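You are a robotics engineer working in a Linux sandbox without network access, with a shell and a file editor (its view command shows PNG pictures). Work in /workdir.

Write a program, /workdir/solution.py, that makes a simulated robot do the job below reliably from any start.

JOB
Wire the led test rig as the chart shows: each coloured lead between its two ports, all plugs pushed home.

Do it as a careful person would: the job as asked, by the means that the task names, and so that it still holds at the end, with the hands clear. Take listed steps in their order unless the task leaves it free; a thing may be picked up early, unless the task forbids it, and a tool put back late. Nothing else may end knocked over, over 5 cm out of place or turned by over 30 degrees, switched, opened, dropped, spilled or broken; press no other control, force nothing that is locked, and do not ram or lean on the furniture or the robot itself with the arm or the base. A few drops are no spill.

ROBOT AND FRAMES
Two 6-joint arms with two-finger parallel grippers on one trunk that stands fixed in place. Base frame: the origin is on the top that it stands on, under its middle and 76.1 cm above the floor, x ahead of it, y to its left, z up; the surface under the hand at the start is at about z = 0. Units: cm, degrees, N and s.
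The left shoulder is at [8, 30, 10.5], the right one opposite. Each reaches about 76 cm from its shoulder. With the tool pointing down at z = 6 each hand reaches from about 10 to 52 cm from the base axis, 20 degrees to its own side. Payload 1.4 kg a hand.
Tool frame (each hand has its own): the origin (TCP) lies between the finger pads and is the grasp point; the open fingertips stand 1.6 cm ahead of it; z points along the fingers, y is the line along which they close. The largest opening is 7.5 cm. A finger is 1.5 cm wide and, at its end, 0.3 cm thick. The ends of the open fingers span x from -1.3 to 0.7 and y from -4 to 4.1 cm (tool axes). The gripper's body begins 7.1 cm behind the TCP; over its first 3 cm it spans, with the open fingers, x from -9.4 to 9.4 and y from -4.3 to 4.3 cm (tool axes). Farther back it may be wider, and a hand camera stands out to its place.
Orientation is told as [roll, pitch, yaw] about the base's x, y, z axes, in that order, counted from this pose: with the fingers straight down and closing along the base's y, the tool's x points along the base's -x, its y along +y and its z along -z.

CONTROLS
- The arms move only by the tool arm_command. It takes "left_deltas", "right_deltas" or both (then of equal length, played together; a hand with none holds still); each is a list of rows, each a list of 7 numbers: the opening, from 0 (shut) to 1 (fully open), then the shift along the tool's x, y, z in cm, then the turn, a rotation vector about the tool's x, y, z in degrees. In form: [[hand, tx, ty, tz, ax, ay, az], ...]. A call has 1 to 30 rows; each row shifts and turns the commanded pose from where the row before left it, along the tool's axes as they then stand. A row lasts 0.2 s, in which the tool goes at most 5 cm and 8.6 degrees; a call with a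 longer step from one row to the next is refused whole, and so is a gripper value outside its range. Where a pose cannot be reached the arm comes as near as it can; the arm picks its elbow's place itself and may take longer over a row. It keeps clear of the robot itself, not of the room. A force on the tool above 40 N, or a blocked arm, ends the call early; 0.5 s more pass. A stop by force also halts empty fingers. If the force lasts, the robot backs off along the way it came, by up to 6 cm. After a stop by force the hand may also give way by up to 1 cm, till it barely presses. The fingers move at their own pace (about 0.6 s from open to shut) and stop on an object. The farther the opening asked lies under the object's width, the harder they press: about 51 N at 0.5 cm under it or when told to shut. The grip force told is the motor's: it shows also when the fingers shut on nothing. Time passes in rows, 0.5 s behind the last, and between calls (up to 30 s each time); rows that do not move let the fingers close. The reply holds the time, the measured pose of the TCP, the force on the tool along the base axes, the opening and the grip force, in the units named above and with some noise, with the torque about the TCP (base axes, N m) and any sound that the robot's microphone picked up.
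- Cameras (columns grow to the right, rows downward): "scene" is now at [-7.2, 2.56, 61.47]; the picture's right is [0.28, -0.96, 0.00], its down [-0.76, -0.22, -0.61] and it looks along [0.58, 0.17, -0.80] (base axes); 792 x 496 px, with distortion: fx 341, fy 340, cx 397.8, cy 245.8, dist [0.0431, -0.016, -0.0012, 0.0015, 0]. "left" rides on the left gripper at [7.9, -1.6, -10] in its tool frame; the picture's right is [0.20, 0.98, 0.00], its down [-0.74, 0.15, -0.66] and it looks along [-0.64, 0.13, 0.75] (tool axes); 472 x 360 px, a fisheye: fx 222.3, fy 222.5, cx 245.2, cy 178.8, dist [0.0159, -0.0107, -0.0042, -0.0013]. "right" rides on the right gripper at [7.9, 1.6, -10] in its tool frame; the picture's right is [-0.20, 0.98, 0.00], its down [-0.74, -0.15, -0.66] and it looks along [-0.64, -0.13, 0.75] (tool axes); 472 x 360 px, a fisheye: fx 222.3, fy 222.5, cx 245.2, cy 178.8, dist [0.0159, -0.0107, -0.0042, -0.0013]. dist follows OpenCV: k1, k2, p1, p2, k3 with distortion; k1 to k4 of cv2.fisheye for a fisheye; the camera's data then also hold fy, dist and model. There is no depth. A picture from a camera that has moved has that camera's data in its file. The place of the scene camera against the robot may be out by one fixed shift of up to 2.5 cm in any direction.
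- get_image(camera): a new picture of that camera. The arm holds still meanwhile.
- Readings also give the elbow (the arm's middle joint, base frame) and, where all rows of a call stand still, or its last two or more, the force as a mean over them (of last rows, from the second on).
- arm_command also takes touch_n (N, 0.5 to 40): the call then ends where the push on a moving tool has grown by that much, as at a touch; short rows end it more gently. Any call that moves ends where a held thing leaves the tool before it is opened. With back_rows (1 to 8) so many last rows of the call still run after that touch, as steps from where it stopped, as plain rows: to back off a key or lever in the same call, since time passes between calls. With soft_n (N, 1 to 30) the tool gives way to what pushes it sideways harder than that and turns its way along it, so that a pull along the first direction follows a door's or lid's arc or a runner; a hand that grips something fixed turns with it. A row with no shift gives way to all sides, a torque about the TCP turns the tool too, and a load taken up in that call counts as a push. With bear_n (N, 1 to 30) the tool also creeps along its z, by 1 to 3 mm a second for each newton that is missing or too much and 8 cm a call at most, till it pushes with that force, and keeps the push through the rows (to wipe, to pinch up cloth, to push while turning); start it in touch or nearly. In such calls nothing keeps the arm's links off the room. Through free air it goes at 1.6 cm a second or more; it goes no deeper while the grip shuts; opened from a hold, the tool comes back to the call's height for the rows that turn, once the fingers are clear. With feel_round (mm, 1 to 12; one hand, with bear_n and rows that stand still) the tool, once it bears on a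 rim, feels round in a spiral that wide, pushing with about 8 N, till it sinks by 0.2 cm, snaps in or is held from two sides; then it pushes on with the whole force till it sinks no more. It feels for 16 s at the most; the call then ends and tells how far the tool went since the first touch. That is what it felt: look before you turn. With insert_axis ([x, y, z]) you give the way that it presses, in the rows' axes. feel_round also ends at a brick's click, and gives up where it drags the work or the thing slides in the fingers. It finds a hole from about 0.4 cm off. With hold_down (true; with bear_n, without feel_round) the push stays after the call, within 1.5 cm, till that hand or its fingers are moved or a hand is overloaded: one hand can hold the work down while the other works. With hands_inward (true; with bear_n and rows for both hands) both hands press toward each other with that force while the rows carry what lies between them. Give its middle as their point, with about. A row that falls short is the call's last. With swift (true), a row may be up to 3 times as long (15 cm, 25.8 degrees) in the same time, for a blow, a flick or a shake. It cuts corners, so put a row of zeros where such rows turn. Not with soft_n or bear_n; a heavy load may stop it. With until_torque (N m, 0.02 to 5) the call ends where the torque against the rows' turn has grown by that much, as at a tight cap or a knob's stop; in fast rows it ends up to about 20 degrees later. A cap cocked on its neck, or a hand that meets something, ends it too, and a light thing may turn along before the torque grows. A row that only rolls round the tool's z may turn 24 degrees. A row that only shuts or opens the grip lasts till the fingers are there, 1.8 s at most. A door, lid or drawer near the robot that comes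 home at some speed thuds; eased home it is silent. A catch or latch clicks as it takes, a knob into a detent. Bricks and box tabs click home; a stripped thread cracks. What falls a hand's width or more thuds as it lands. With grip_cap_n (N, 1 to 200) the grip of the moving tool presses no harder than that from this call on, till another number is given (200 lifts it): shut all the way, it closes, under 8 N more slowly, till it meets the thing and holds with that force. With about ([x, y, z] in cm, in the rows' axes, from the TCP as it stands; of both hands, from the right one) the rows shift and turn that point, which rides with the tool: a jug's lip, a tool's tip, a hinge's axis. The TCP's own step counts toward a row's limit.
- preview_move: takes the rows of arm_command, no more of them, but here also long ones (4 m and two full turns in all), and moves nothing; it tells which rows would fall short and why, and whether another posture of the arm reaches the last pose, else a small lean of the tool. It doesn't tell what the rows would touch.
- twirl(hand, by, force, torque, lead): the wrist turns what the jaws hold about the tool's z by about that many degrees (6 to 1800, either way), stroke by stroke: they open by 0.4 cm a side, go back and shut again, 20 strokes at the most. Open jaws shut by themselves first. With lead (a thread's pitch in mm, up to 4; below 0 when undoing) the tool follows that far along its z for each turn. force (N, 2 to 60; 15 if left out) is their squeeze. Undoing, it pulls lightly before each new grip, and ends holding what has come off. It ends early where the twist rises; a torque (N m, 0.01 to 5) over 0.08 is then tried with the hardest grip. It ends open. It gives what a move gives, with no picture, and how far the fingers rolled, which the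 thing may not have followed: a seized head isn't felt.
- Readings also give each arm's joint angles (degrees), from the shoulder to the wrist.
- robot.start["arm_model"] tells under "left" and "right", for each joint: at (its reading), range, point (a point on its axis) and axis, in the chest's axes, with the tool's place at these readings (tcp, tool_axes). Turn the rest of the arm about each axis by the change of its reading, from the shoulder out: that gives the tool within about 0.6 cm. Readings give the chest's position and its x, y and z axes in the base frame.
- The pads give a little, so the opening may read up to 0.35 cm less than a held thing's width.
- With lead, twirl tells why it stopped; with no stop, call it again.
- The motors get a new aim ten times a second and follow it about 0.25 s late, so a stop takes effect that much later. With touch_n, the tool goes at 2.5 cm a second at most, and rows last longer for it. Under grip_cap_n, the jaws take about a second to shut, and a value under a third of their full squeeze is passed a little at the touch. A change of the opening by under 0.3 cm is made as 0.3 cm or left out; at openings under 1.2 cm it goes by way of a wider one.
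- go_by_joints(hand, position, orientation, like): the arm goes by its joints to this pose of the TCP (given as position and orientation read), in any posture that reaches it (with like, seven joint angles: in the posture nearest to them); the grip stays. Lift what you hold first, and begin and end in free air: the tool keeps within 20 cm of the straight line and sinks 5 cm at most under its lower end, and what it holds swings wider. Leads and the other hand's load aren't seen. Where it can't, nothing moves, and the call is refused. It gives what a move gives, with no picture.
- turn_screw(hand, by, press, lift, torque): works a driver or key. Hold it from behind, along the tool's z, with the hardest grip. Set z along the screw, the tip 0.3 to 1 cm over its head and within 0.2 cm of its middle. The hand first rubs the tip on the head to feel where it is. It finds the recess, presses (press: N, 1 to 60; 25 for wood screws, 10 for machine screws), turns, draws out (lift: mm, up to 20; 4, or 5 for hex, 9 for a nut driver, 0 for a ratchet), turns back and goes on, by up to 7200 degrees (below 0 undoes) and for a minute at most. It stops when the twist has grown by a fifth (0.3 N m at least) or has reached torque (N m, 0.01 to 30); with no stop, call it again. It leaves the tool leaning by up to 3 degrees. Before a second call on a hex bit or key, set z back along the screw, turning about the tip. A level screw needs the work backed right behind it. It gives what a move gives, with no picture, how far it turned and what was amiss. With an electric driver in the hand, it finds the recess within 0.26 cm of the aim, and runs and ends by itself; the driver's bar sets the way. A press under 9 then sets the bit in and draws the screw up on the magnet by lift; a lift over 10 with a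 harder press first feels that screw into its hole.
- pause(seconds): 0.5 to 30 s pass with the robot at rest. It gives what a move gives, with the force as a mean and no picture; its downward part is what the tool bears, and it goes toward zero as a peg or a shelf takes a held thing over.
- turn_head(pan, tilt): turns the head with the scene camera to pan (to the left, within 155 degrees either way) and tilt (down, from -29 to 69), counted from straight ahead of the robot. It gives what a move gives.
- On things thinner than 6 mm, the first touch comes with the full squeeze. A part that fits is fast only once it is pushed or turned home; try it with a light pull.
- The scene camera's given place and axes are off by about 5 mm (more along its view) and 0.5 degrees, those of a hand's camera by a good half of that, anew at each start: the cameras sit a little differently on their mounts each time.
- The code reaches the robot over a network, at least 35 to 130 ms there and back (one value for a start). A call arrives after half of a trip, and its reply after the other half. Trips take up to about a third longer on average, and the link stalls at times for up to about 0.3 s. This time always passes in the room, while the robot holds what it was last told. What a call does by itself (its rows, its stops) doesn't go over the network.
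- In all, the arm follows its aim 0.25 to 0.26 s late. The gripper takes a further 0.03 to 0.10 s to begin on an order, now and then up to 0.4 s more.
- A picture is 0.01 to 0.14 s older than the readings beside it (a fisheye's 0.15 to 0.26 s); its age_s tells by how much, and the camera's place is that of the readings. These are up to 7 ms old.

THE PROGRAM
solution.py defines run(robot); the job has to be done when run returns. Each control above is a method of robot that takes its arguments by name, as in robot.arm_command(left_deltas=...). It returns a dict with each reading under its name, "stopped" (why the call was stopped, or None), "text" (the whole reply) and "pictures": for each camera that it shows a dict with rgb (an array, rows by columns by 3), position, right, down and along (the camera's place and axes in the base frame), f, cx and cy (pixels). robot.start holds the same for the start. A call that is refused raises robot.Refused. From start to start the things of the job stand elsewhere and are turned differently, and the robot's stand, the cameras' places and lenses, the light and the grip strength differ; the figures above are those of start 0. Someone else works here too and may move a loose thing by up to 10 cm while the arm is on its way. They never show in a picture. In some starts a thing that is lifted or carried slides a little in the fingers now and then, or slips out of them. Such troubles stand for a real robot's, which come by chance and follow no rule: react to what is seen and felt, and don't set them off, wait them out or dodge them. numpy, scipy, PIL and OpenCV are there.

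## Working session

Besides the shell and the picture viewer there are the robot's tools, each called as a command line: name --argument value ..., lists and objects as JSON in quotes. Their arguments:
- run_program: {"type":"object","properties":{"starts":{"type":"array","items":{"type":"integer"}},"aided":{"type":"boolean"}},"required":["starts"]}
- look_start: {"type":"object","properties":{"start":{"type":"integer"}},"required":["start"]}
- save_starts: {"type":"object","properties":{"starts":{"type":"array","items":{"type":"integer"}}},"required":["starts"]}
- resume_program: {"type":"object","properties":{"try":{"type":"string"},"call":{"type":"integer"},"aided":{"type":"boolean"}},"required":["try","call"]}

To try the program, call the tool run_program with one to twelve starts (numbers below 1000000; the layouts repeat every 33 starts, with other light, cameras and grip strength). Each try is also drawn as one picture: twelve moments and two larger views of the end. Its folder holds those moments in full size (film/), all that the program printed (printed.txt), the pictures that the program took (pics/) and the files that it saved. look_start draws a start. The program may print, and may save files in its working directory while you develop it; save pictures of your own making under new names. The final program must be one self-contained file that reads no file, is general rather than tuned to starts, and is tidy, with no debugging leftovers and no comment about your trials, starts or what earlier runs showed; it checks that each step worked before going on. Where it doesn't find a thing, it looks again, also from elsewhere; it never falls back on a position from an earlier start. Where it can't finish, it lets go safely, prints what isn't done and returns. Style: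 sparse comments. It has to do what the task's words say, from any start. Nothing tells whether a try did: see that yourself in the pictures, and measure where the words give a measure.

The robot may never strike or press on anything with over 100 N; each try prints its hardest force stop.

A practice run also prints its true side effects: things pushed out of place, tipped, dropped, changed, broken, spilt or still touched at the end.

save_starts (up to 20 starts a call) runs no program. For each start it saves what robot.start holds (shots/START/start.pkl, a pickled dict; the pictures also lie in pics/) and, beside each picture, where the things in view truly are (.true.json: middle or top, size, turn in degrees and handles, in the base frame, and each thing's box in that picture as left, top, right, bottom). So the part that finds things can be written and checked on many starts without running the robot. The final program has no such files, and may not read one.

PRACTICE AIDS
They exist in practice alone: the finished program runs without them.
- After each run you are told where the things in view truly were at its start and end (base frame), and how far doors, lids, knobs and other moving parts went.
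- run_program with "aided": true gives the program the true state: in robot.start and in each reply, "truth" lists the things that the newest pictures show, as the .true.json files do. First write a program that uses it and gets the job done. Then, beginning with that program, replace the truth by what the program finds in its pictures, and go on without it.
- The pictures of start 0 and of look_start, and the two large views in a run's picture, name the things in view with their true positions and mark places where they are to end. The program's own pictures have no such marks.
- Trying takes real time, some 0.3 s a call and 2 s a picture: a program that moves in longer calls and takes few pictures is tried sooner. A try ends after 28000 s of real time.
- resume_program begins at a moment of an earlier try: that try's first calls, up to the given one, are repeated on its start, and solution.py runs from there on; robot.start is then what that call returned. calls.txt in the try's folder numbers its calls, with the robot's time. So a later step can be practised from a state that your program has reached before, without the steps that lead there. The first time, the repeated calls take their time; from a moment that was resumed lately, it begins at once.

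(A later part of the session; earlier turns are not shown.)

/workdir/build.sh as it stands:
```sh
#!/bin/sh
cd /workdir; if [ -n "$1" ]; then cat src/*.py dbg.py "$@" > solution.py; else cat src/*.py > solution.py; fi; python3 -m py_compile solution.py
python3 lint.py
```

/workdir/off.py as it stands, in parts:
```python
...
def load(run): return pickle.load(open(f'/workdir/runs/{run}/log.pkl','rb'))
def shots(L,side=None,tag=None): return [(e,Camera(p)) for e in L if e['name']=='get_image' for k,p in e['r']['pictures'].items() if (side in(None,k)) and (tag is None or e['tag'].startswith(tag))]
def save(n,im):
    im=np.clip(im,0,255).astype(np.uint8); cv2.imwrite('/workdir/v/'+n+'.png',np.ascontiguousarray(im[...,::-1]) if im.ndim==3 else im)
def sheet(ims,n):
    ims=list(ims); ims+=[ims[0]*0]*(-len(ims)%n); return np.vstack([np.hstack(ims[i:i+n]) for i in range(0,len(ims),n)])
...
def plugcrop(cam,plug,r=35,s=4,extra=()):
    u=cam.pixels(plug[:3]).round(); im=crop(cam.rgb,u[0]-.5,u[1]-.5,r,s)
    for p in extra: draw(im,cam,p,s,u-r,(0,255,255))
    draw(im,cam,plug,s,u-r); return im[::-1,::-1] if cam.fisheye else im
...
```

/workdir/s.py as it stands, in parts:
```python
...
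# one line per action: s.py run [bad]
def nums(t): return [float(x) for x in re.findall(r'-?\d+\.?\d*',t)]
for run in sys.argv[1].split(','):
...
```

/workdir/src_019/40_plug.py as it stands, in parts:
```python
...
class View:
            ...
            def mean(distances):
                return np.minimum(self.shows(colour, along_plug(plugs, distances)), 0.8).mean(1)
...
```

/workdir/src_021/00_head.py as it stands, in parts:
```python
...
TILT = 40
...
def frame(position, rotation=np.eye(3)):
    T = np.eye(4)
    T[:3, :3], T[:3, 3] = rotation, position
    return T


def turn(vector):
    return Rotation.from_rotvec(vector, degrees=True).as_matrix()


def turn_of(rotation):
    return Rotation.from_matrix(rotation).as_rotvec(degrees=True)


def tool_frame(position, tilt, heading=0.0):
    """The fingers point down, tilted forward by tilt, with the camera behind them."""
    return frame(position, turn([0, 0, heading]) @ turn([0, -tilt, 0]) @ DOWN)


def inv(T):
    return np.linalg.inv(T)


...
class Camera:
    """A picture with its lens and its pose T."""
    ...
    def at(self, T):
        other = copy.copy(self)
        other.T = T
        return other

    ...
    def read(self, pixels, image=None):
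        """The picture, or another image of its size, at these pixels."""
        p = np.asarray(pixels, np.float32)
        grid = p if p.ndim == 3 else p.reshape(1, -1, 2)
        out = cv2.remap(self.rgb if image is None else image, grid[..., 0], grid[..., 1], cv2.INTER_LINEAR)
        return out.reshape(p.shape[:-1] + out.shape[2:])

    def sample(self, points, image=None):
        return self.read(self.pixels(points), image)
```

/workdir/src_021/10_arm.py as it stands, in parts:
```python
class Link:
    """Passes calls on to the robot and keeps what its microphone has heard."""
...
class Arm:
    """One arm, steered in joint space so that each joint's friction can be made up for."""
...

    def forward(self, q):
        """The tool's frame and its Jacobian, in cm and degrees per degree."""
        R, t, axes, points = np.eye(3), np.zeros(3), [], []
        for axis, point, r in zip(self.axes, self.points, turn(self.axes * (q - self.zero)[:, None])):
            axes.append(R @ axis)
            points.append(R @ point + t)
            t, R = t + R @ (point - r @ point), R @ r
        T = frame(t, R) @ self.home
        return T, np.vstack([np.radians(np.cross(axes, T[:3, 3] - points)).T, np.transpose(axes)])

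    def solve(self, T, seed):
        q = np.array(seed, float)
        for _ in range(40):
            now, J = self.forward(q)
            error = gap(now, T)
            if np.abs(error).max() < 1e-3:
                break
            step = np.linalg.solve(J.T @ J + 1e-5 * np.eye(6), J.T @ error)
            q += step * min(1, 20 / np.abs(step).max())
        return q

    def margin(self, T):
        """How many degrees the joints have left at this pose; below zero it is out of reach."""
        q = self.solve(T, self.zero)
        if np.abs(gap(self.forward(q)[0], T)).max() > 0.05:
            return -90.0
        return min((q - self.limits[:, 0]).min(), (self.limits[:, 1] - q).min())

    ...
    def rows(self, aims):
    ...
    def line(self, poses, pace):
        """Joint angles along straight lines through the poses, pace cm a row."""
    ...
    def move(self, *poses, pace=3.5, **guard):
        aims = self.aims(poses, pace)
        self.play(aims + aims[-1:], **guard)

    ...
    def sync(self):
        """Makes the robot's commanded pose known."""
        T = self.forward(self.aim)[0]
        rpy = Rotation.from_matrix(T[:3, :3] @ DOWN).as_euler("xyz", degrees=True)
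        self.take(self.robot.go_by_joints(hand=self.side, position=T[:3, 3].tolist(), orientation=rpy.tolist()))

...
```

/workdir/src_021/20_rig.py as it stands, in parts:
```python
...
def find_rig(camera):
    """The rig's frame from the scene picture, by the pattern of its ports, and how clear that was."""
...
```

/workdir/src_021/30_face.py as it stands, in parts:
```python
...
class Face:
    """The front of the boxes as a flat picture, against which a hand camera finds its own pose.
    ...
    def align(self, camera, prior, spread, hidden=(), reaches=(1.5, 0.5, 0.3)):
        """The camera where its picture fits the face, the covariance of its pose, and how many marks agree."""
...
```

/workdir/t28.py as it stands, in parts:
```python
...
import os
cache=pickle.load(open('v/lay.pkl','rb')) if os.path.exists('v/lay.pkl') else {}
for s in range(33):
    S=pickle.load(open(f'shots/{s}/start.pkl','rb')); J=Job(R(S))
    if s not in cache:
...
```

View /workdir/v/b.png

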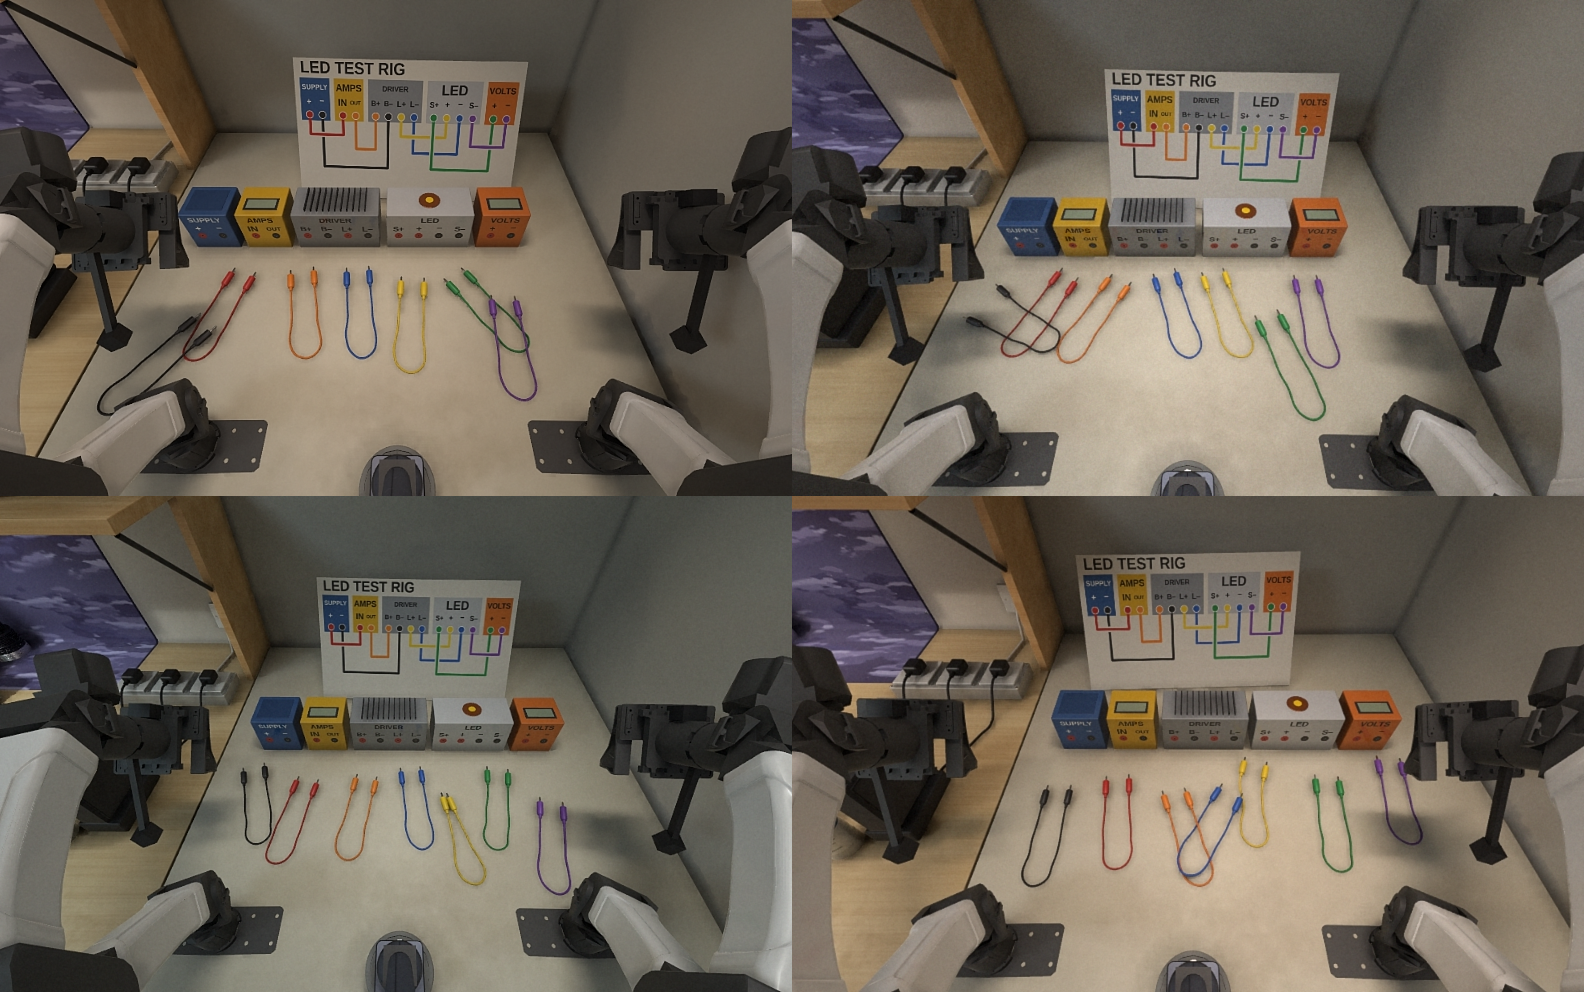

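View /workdir/runs/021_start51/film.png

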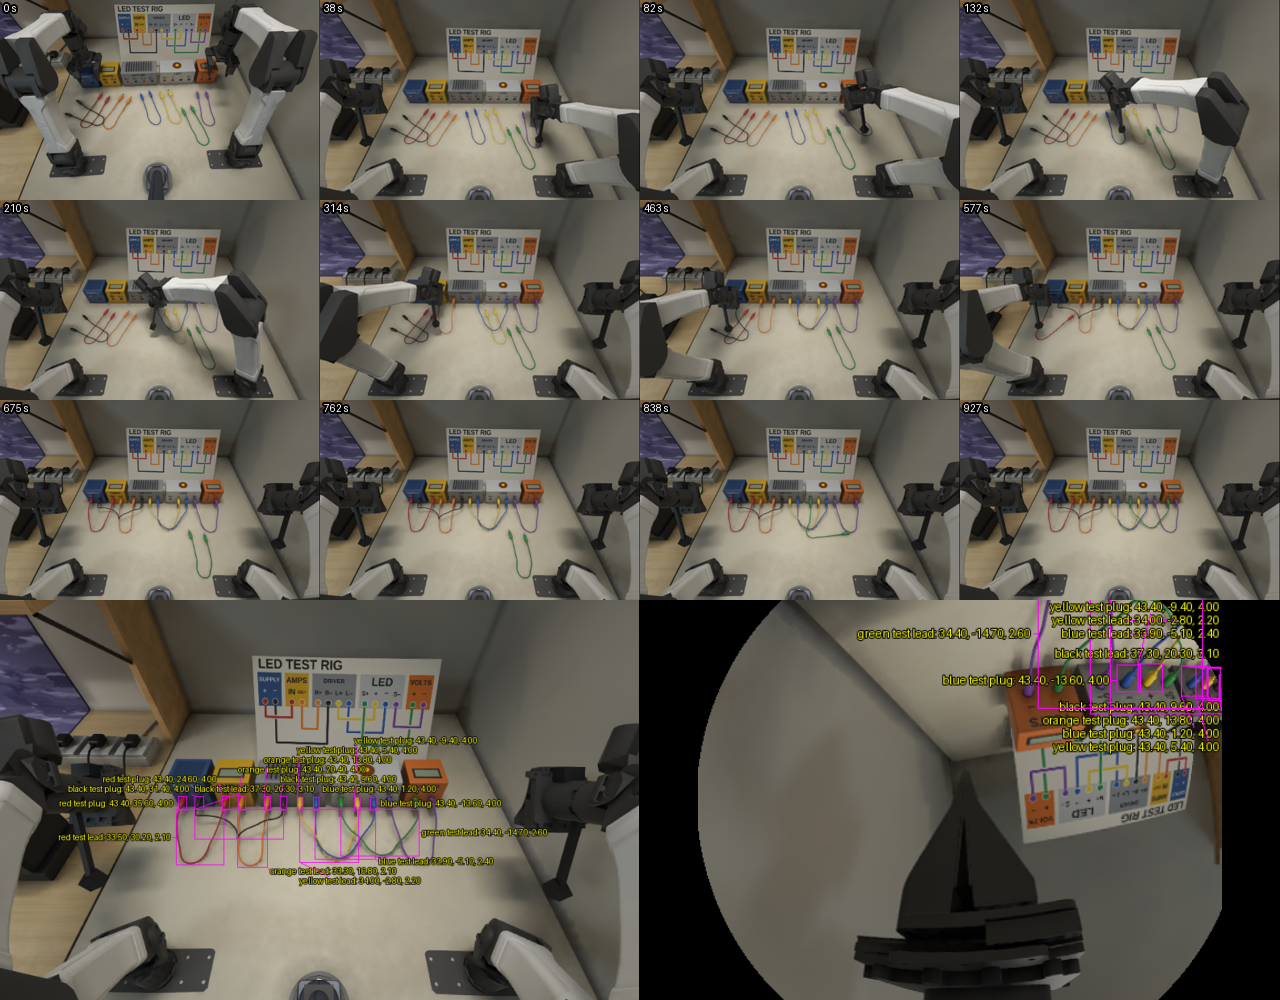

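```bash
cd /workdir && cat > t29.py <<'E'
from off import *
cache=pickle.load(open('v/lay.pkl','rb')); ims=[];k=.25; F=Face()
for s in range(33):
    S=pickle.load(open(f'shots/{s}/start.pkl','rb')); c=Camera(S['pictures']['scene']); rig=cache[s][0]; c=c.at(inv(rig)@c.T); c=F.align(c,c.T,np.array([1.5,1.5,1.5,.4,.4,.4]))[0]
    y,x=np.meshgrid(np.arange(-36,-66,-k),np.arange(20,-45,-k)); im=c.sample(np.dstack([x,y,0*x]))
    im=np.ascontiguousarray(255*np.clip(im/np.percentile(im,97),0,1)**.8)
    for yy in (-50,-55): cv2.line(im,(int((-36-yy)/k),0),(int((-36-yy)/k),40),(255,0,0),1)
    cv2.putText(im,f"{s} {rig[0,3]:.0f},{rig[1,3]:.0f}",(2,250),0,.45,(0,0,255),2); ims.append(im)
save('b',sheet(ims,11))
E
python3 t29.py; cat > e12.py <<'E'
def run(robot):
    arm=Arm(Link(robot),'left'); rng=np.random.default_rng(1); out=[]
    arm.move(tool_frame([39,29.5,16],8),tool_frame([36,30,16],25),tool_frame([36,30,12],TILT)); arm.sync(); here=arm.forward(arm.aim)[0]
    while len(out)<420:
        p=[rng.uniform(15,32),rng.uniform(12,48),rng.choice([1.7,1.7,4,8,13])]; h=rng.uniform(-70,70); T=tool_frame(p,TILT,h)
        cam=(T@arm.mount)[:3,3]
        if arm.margin(T)<1 or np.hypot(cam[0]-6,cam[1]-30)>15: continue
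        a=frame([8,0,0])@T; rows=[]
        for s in (inv(here)@a,inv(a)@T): rows.append([0.,*map(float,s[:3,3]),*map(float,turn_of(s[:3,:3]))])
        try: t=robot.preview_move(left_deltas=rows)['text']
        except robot.Refused as r: t='REF '+str(r)
        out.append((p,h,t))
    pickle.dump((robot.start,out),open('prev.pkl','wb'))
E
./build.sh e12.py
```

```text
unused: ['Spy', 'run', 'save', 'time', 'true_near']
```

View /workdir/v/b.png

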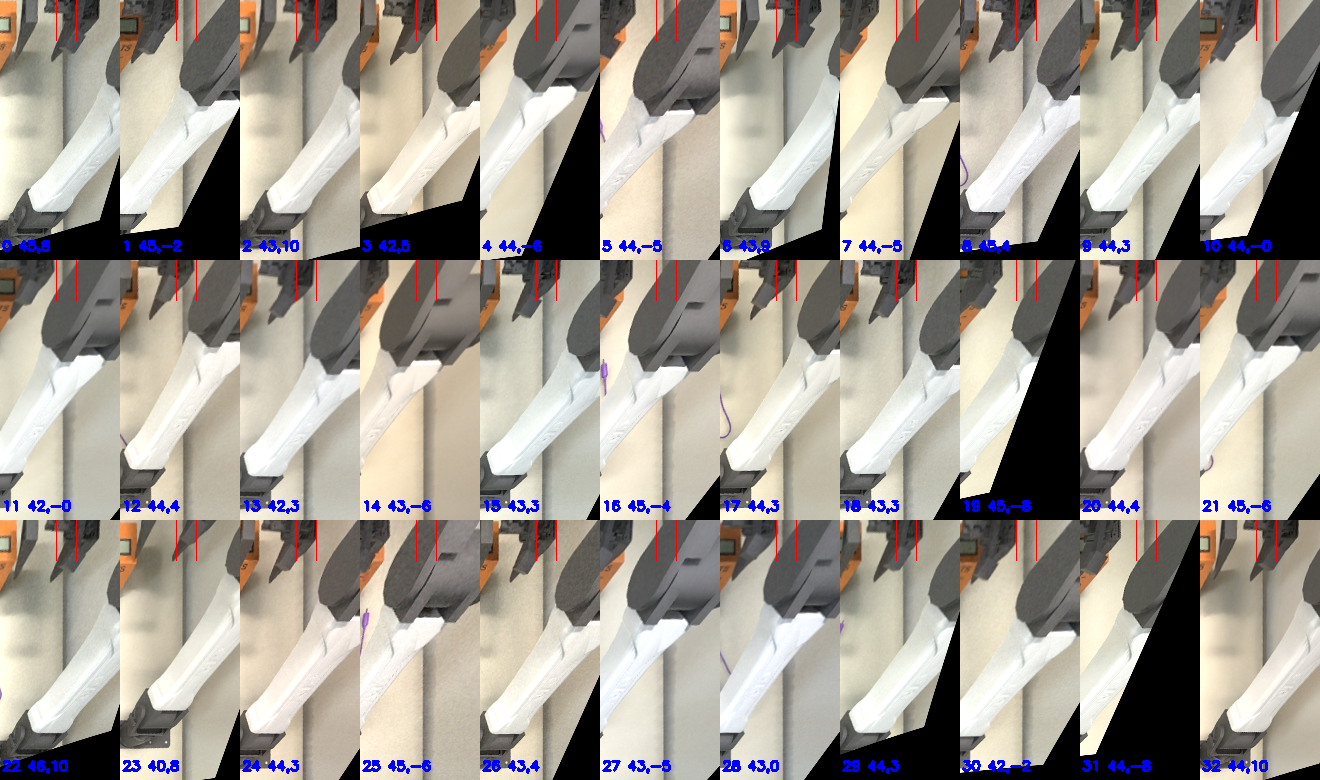

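run_program --starts '[4]' --aided true

```text
start 4: the program ran to its end; ended at 38 s after 422 calls; force stops 0; side effects: none; picture: runs/022_start4/film.png
truly, at the start (base frame, cm): black test lead middle [22.9, 20.5, 0.3]; black test plug middle [31.0, 27.4, 0.6], turned -62.0 degrees; black test plug middle [33.2, 23.3, 0.6], turned -62.0 degrees; red test lead middle [22.7, 11.4, 0.3]; red test plug middle [32.1, 16.4, 0.6], turned -74.0 degrees; red test plug middle [33.3, 12.0, 0.6], turned -74.0 degrees; orange test lead middle [29.8, 2.7, 0.3]; orange test plug middle [40.2, 4.2, 0.6], turned -94.0 degrees; orange test plug middle [39.9, -0.3, 0.6], turned -94.0 degrees; blue test lead middle [21.5, -9.3, 0.4]; blue test plug middle [31.9, -5.4, 0.6], turned -79.0 degrees; blue test plug middle [31.6, -10.6, 0.6], turned -81.0 degrees; yellow test lead middle [26.8, -13.8, 0.3]; yellow test plug middle [37.3, -14.6, 0.6], turned -107.0 degrees; yellow test plug middle [36.0, -19.0, 0.6], turned -107.0 degrees; green test lead middle [21.5, -25.5, 0.4]
truly, at the end (base frame, cm): black test lead middle [22.9, 20.5, 0.3]; black test plug middle [31.0, 27.4, 0.6], turned -62.0 degrees; black test plug middle [33.2, 23.3, 0.6], turned -62.0 degrees; red test lead middle [22.7, 11.4, 0.3]; red test plug middle [32.1, 16.4, 0.6], turned -74.0 degrees; red test plug middle [33.3, 12.0, 0.6], turned -74.0 degrees; orange test lead middle [29.8, 2.7, 0.3]; orange test plug middle [40.2, 4.2, 0.6], turned -94.0 degrees; orange test plug middle [39.9, -0.3, 0.6], turned -94.0 degrees; blue test lead middle [21.5, -9.3, 0.4]; blue test plug middle [31.9, -5.4, 0.6], turned -79.0 degrees; blue test plug middle [31.6, -10.6, 0.6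], turned -81.0 degrees; yellow test lead middle [26.8, -13.8, 0.3]; yellow test plug middle [37.3, -14.6, 0.6], turned -107.0 degrees; yellow test plug middle [36.0, -19.0, 0.6], turned -107.0 degrees; green test lead middle [21.5, -25.5, 0.4]
```

```bash
cd /workdir && cat > a22.py <<'E'
from off import *
import re
S,out=pickle.load(open('runs/022_start4/prev.pkl','rb'))
class R:
    start=S; Refused=Exception
arm=Arm(Link(R),'left'); print(collections.Counter(re.sub(r'-?\d+\.?\d*','#',t)[:230] for p,h,t in out).most_common(6))
X=[]
for p,h,t in out:
    T=tool_frame(p,TILT,h); q=arm.solve(T,arm.zero); cam=(T@arm.mount)[:3,3]; X.append([*cam,np.hypot(cam[0]-6,cam[1]-30),p[2],*q,h])
pickle.dump((np.array(X),[t for p,h,t in out]),open('v/prev.pkl','wb'))
E
python3 a22.py
```

```text
[('every row is in reach', 234), ("left hand would fall short: row # (row #: the arm would meet the robot's body; short by # cm and # degrees; no clear posture reaches the last pose from here; it does with the tool turned by [#, #, #] degrees about the base axes)", 147), ("left hand would fall short: row # (row #: the arm would meet the robot's body; short by # cm and # degrees; no clear posture reaches the last pose from here)", 21), ("left hand would fall short: row #, # (row #: the arm would meet the robot's body; short by # cm and # degrees; no clear posture reaches the last pose from here; it does with the tool turned by [#, #, #] degrees about the base axes", 9), ("left hand would fall short: row #, # (row #: the arm would meet the robot's body; short by # cm and # degrees; no clear posture reaches the last pose from here)", 9)]
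```

```bash
cd /workdir && python3 - <<'E'
from off import *
X,T=pickle.load(open('v/prev.pkl','rb')); bad=np.array(['fall short' in t for t in T])
im=np.full((620,1500,3),255.)
for i,z in enumerate((1.7,4,8,13)):
    m=X[:,4]==z
    print(z,'camz %.1f'%X[m,2].mean(),'max bad r %.1f'%X[m&bad,3].max() if (m&bad).any() else '','min ok r %.1f'%X[m&~bad,3].min())
    for x,b in zip(X[m],bad[m]): cv2.circle(im,(int(190+i*370-(x[1]-30)*11),int(170-(x[0]-6)*11)),3,(255,0,0) if b else (0,160,0),-1)
    cv2.circle(im,(190+i*370,170),88,(0,0,0),1)
    for x,b in zip(X[m],bad[m]): cv2.circle(im,(int(190+i*370+(x[11]-x[5])*1.6),int(610-x[3]*16)),3,(255,0,0) if b else (0,160,0),-1)
    for r in (6,8,10,12): cv2.line(im,(i*370+30,610-r*16),(i*370+350,610-r*16),(200,200,200),1)
save('b',im)
E
```

```text
1.7 camz 4.3 max bad r 14.3 min ok r 6.9
4 camz 6.6 max bad r 12.0 min ok r 7.3
8 camz 10.6 max bad r 11.7 min ok r 8.6
13 camz 15.6 max bad r 5.9 min ok r 5.0
```

View /workdir/v/b.png

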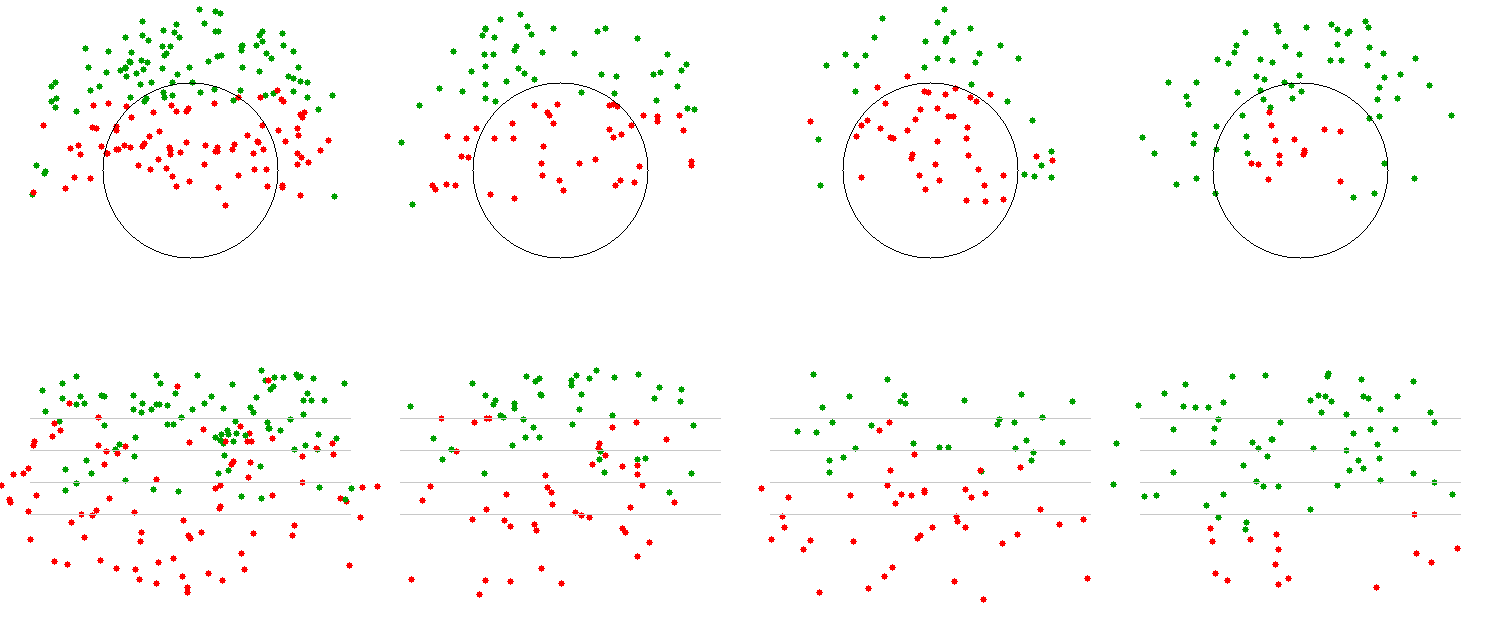

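```bash
cd /workdir && python3 - <<'E'
p='src/10_arm.py'; s=open(p).read()
a=s.index('    def forward('); b=s.index('    def solve(')
s=s[:a]+'''    def chain(self, q):
        """The tool's frame, and the axis and the place of each joint."""
        R, t, axes, points = np.eye(3), np.zeros(3), [], []
        for axis, point, r in zip(self.axes, self.points, turn(self.axes * (q - self.zero)[:, None])):
            axes.append(R @ axis)
            points.append(R @ point + t)
            t, R = t + R @ (point - r @ point), R @ r
        return frame(t, R) @ self.home, np.array(axes), np.array(points)

    def forward(self, q):
        """The tool's frame and its Jacobian, in cm and degrees per degree."""
        T, axes, points = self.chain(q)
        return T, np.vstack([np.radians(np.cross(axes, T[:3, 3] - points)).T, axes.T])

'''+s[b:]
open(p,'w').write(s)
E
python3 - <<'E'
from off import *
class R:
    Refused=Exception
for d in sorted(glob.glob('runs/021*')+glob.glob('runs/019*')):
    S,L=load(d[5:]); R.start=S; arm=Arm(Link(R),'right'); rig=find_rig(shots(L,'scene')[0][1])[0]; Y=[]
    for e in L:
        if 'right_deltas' in e['kw']:
            q=np.array(e['r']['right_joint angles'])[Arm.JOINTS]; T,ax,P=arm.chain(q); y=np.r_[P[2:,1],T[1,3],(T@arm.mount)[1,3]]-rig[1,3]
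            st=e['r']['stopped'] or ''
            if 'outside' in st or (d[9:],e['n'])==('start43',556): print('  hit',d[9:],e['n'],y.round(1),q[:2])
            else: Y.append(y)
    print(d[5:],'%.0f'%rig[1,3],np.min(Y,0).round(1))
E
```

```text
019_start0 8 [-42.8 -42.4 -45.5 -44.2 -44.1 -42.3]
019_start13 3 [-39.4 -38.2 -41.4 -40.1 -40.1 -38.2]
019_start18 3 [-42.9 -37.6 -40.7 -39.4 -39.4 -37.6]
019_start30 -2 [-31.5 -32.3 -35.4 -34.2 -34.3 -32.5]
019_start4 -6 [-28.9 -31.7 -34.1 -33.2 -33.3 -31.5]
019_start7 -5 [-30.5 -33.8 -35.9 -34.4 -33.5 -31.9]
  hit start35 545 [-30.8 -44.2 -48.5 -46.8 -47.1 -45.3] [-33.5 -37.5]
021_start35 9 [-44.5 -44.2 -48.5 -46.8 -47.2 -45.3]
021_start37 -6 [-36.3 -31.8 -34.4 -33.4 -33.6 -31.7]
  hit start43 556 [-17.6 -40.9 -46.5 -43.  -42.8 -40.5] [-70.2 -30.1]
021_start43 -2 [-31.4 -40.5 -46.1 -42.7 -42.2 -39.9]
021_start47 -6 [-27.3 -32.9 -35.2 -33.  -32.5 -35.6]
  hit start51 502 [-45.7 -29.4 -24.4 -26.3 -25.8 -26.5] [ 42.3 -50.3]
  hit start51 504 [-45.9 -29.3 -24.3 -26.2 -25.6 -26.2] [ 42.5 -50.9]
  hit start51 505 [-46.  -29.1 -24.2 -26.2 -25.7 -25.7] [ 42.6 -51.2]
  hit start51 514 [-46.1 -28.6 -23.8 -26.3 -26.6 -25.8] [ 44.  -50.4]
  hit start51 536 [-45.5 -30.4 -25.7 -27.9 -28.  -26.2] [ 39.9 -52.2]
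  hit start51 539 [-45.1 -31.2 -26.7 -29.  -29.4 -26.4] [ 38.7 -51.8]
  hit start51 543 [-44.9 -31.5 -27.1 -28.9 -28.6 -27.9] [ 35.8 -55.1]
021_start51 3 [-46.2 -37.9 -41.  -39.7 -39.8 -37.9]
021_start56 9 [-46.9 -43.6 -46.8 -45.4 -45.5 -43.6]
021_start58 -7 [-28.2 -30.8 -33.2 -32.2 -35.1 -29.8]
021_start65 10 [-44.2 -44.  -47.1 -45.8 -45.7 -43.9]
```

```bash
cd /workdir && grep -h -E " pick | cable " runs/021_start43/notes.txt | awk '($1>300 && $1<330)||($1>500&&$1<512)' | cut -c1-120; grep -h " pick " runs/021_start47/notes.txt | awk '($1>306&&$1<316)||($1>550 && $1<560)' | cut -c1-120;  grep -h " pick " runs/021_start56/notes.txt | awk '$1>490 && $1<500' | cut -c1-120; grep -h " pick " runs/021_start58/notes.txt | awk '$1>643' | cut -c1-120; cat > pk.py <<'E'
from off import *
# the two looks of a pick and the look after shutting, with the fitted outline: pk.py run:n ...
ims=[]
for a in sys.argv[1:]:
    run,ns=a.split(':'); S,L=load(run)
    for n in map(int,ns.split(',')):
        row=[]
        for e,c in shots(L):
            if n<e['n']<n+17 and c.fisheye and 'cam' in e.get('more',{}) and len(row)<3 and e['notes'][0][0] in('pick','shut'):
                c=c.at(e['more']['cam']); p=e['more'].get('plug',None); p=last if p is None else p; last=p
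                im=np.ascontiguousarray(plugcrop(c,p,44,3)); im=np.ascontiguousarray(np.clip(255*(im/np.percentile(im,97))**.7,0,255).astype(np.uint8)); cv2.putText(im,f"{run[9:]}:{e['n']} {e['notes'][0][0]}",(5,15),0,.5,(255,255,0),2); row.append(im)
        ims+=row+[np.zeros((264,264,3))]*(3-len(row))
save('b',sheet(ims,6))
E
python3 pk.py 021_start43:301,318,504 021_start47:306,550 021_start56:491 021_start58:381,643
```

```text
303 t413 pick yellow 6 [-17.55  -8.27   0.68   0.8    1.66] 0.29 27 0 [0 0 0]
305 t414 pick yellow 2 [-17.48  -8.14   0.72   1.51   3.17] 0.2 22 0
320 t436 pick yellow 6 [-17.2   -7.89   1.33  -1.85 -27.23] 0.39 27 0 [0 0 0]
322 t438 pick yellow 2 [-17.27  -7.95   1.15  -6.27 -19.94] 0.41 20 0
506 t706 pick black 6 [-9.48 30.69  0.73 32.95 -3.62] 0.54 10 0 [-3  1  0]
508 t708 pick black 2 [-9.39 30.46  0.77 31.67 -4.93] -0.01 8 0
308 t419 pick yellow 6 [-12.38  -4.28   1.29  32.27 -25.51] 0.46 20 0 [-1.5  0.   0. ]
310 t421 pick yellow 2 [-12.39  -4.19   1.11  26.99 -18.34] 0.5 19 0
552 t764 pick purple 6 [ -7.14 -30.05   0.79  -8.11   5.87] 0.31 6 0 [-1.5  0.   0. ]
554 t768 pick purple 2 [ -6.88 -29.01   1.11  -7.4   18.4 ] 0.16 5 0
493 t667 pick black 6 [-5.41 32.14  0.65 21.12 -0.44] 0.39 10 0 [0 2 0]
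495 t669 pick black 2 [-5.45 32.45  0.81 23.93  6.51] 0.16 8 0
645 t900 pick black 6 [-9.84 27.46  1.2  13.95 21.73] 0.37 13 0 [-3  0  0]
647 t902 pick black 2 [-9.71 27.44  1.24 13.46 23.53] 0.13 9 0
686 t960 pick black 6 [-4.26 23.21  0.68  5.87 -1.7 ] 0.46 14 0 [0 1 0]
688 t962 pick black 2 [-4.24 23.19  0.68  6.63 -1.69] 0.31 10 0
```

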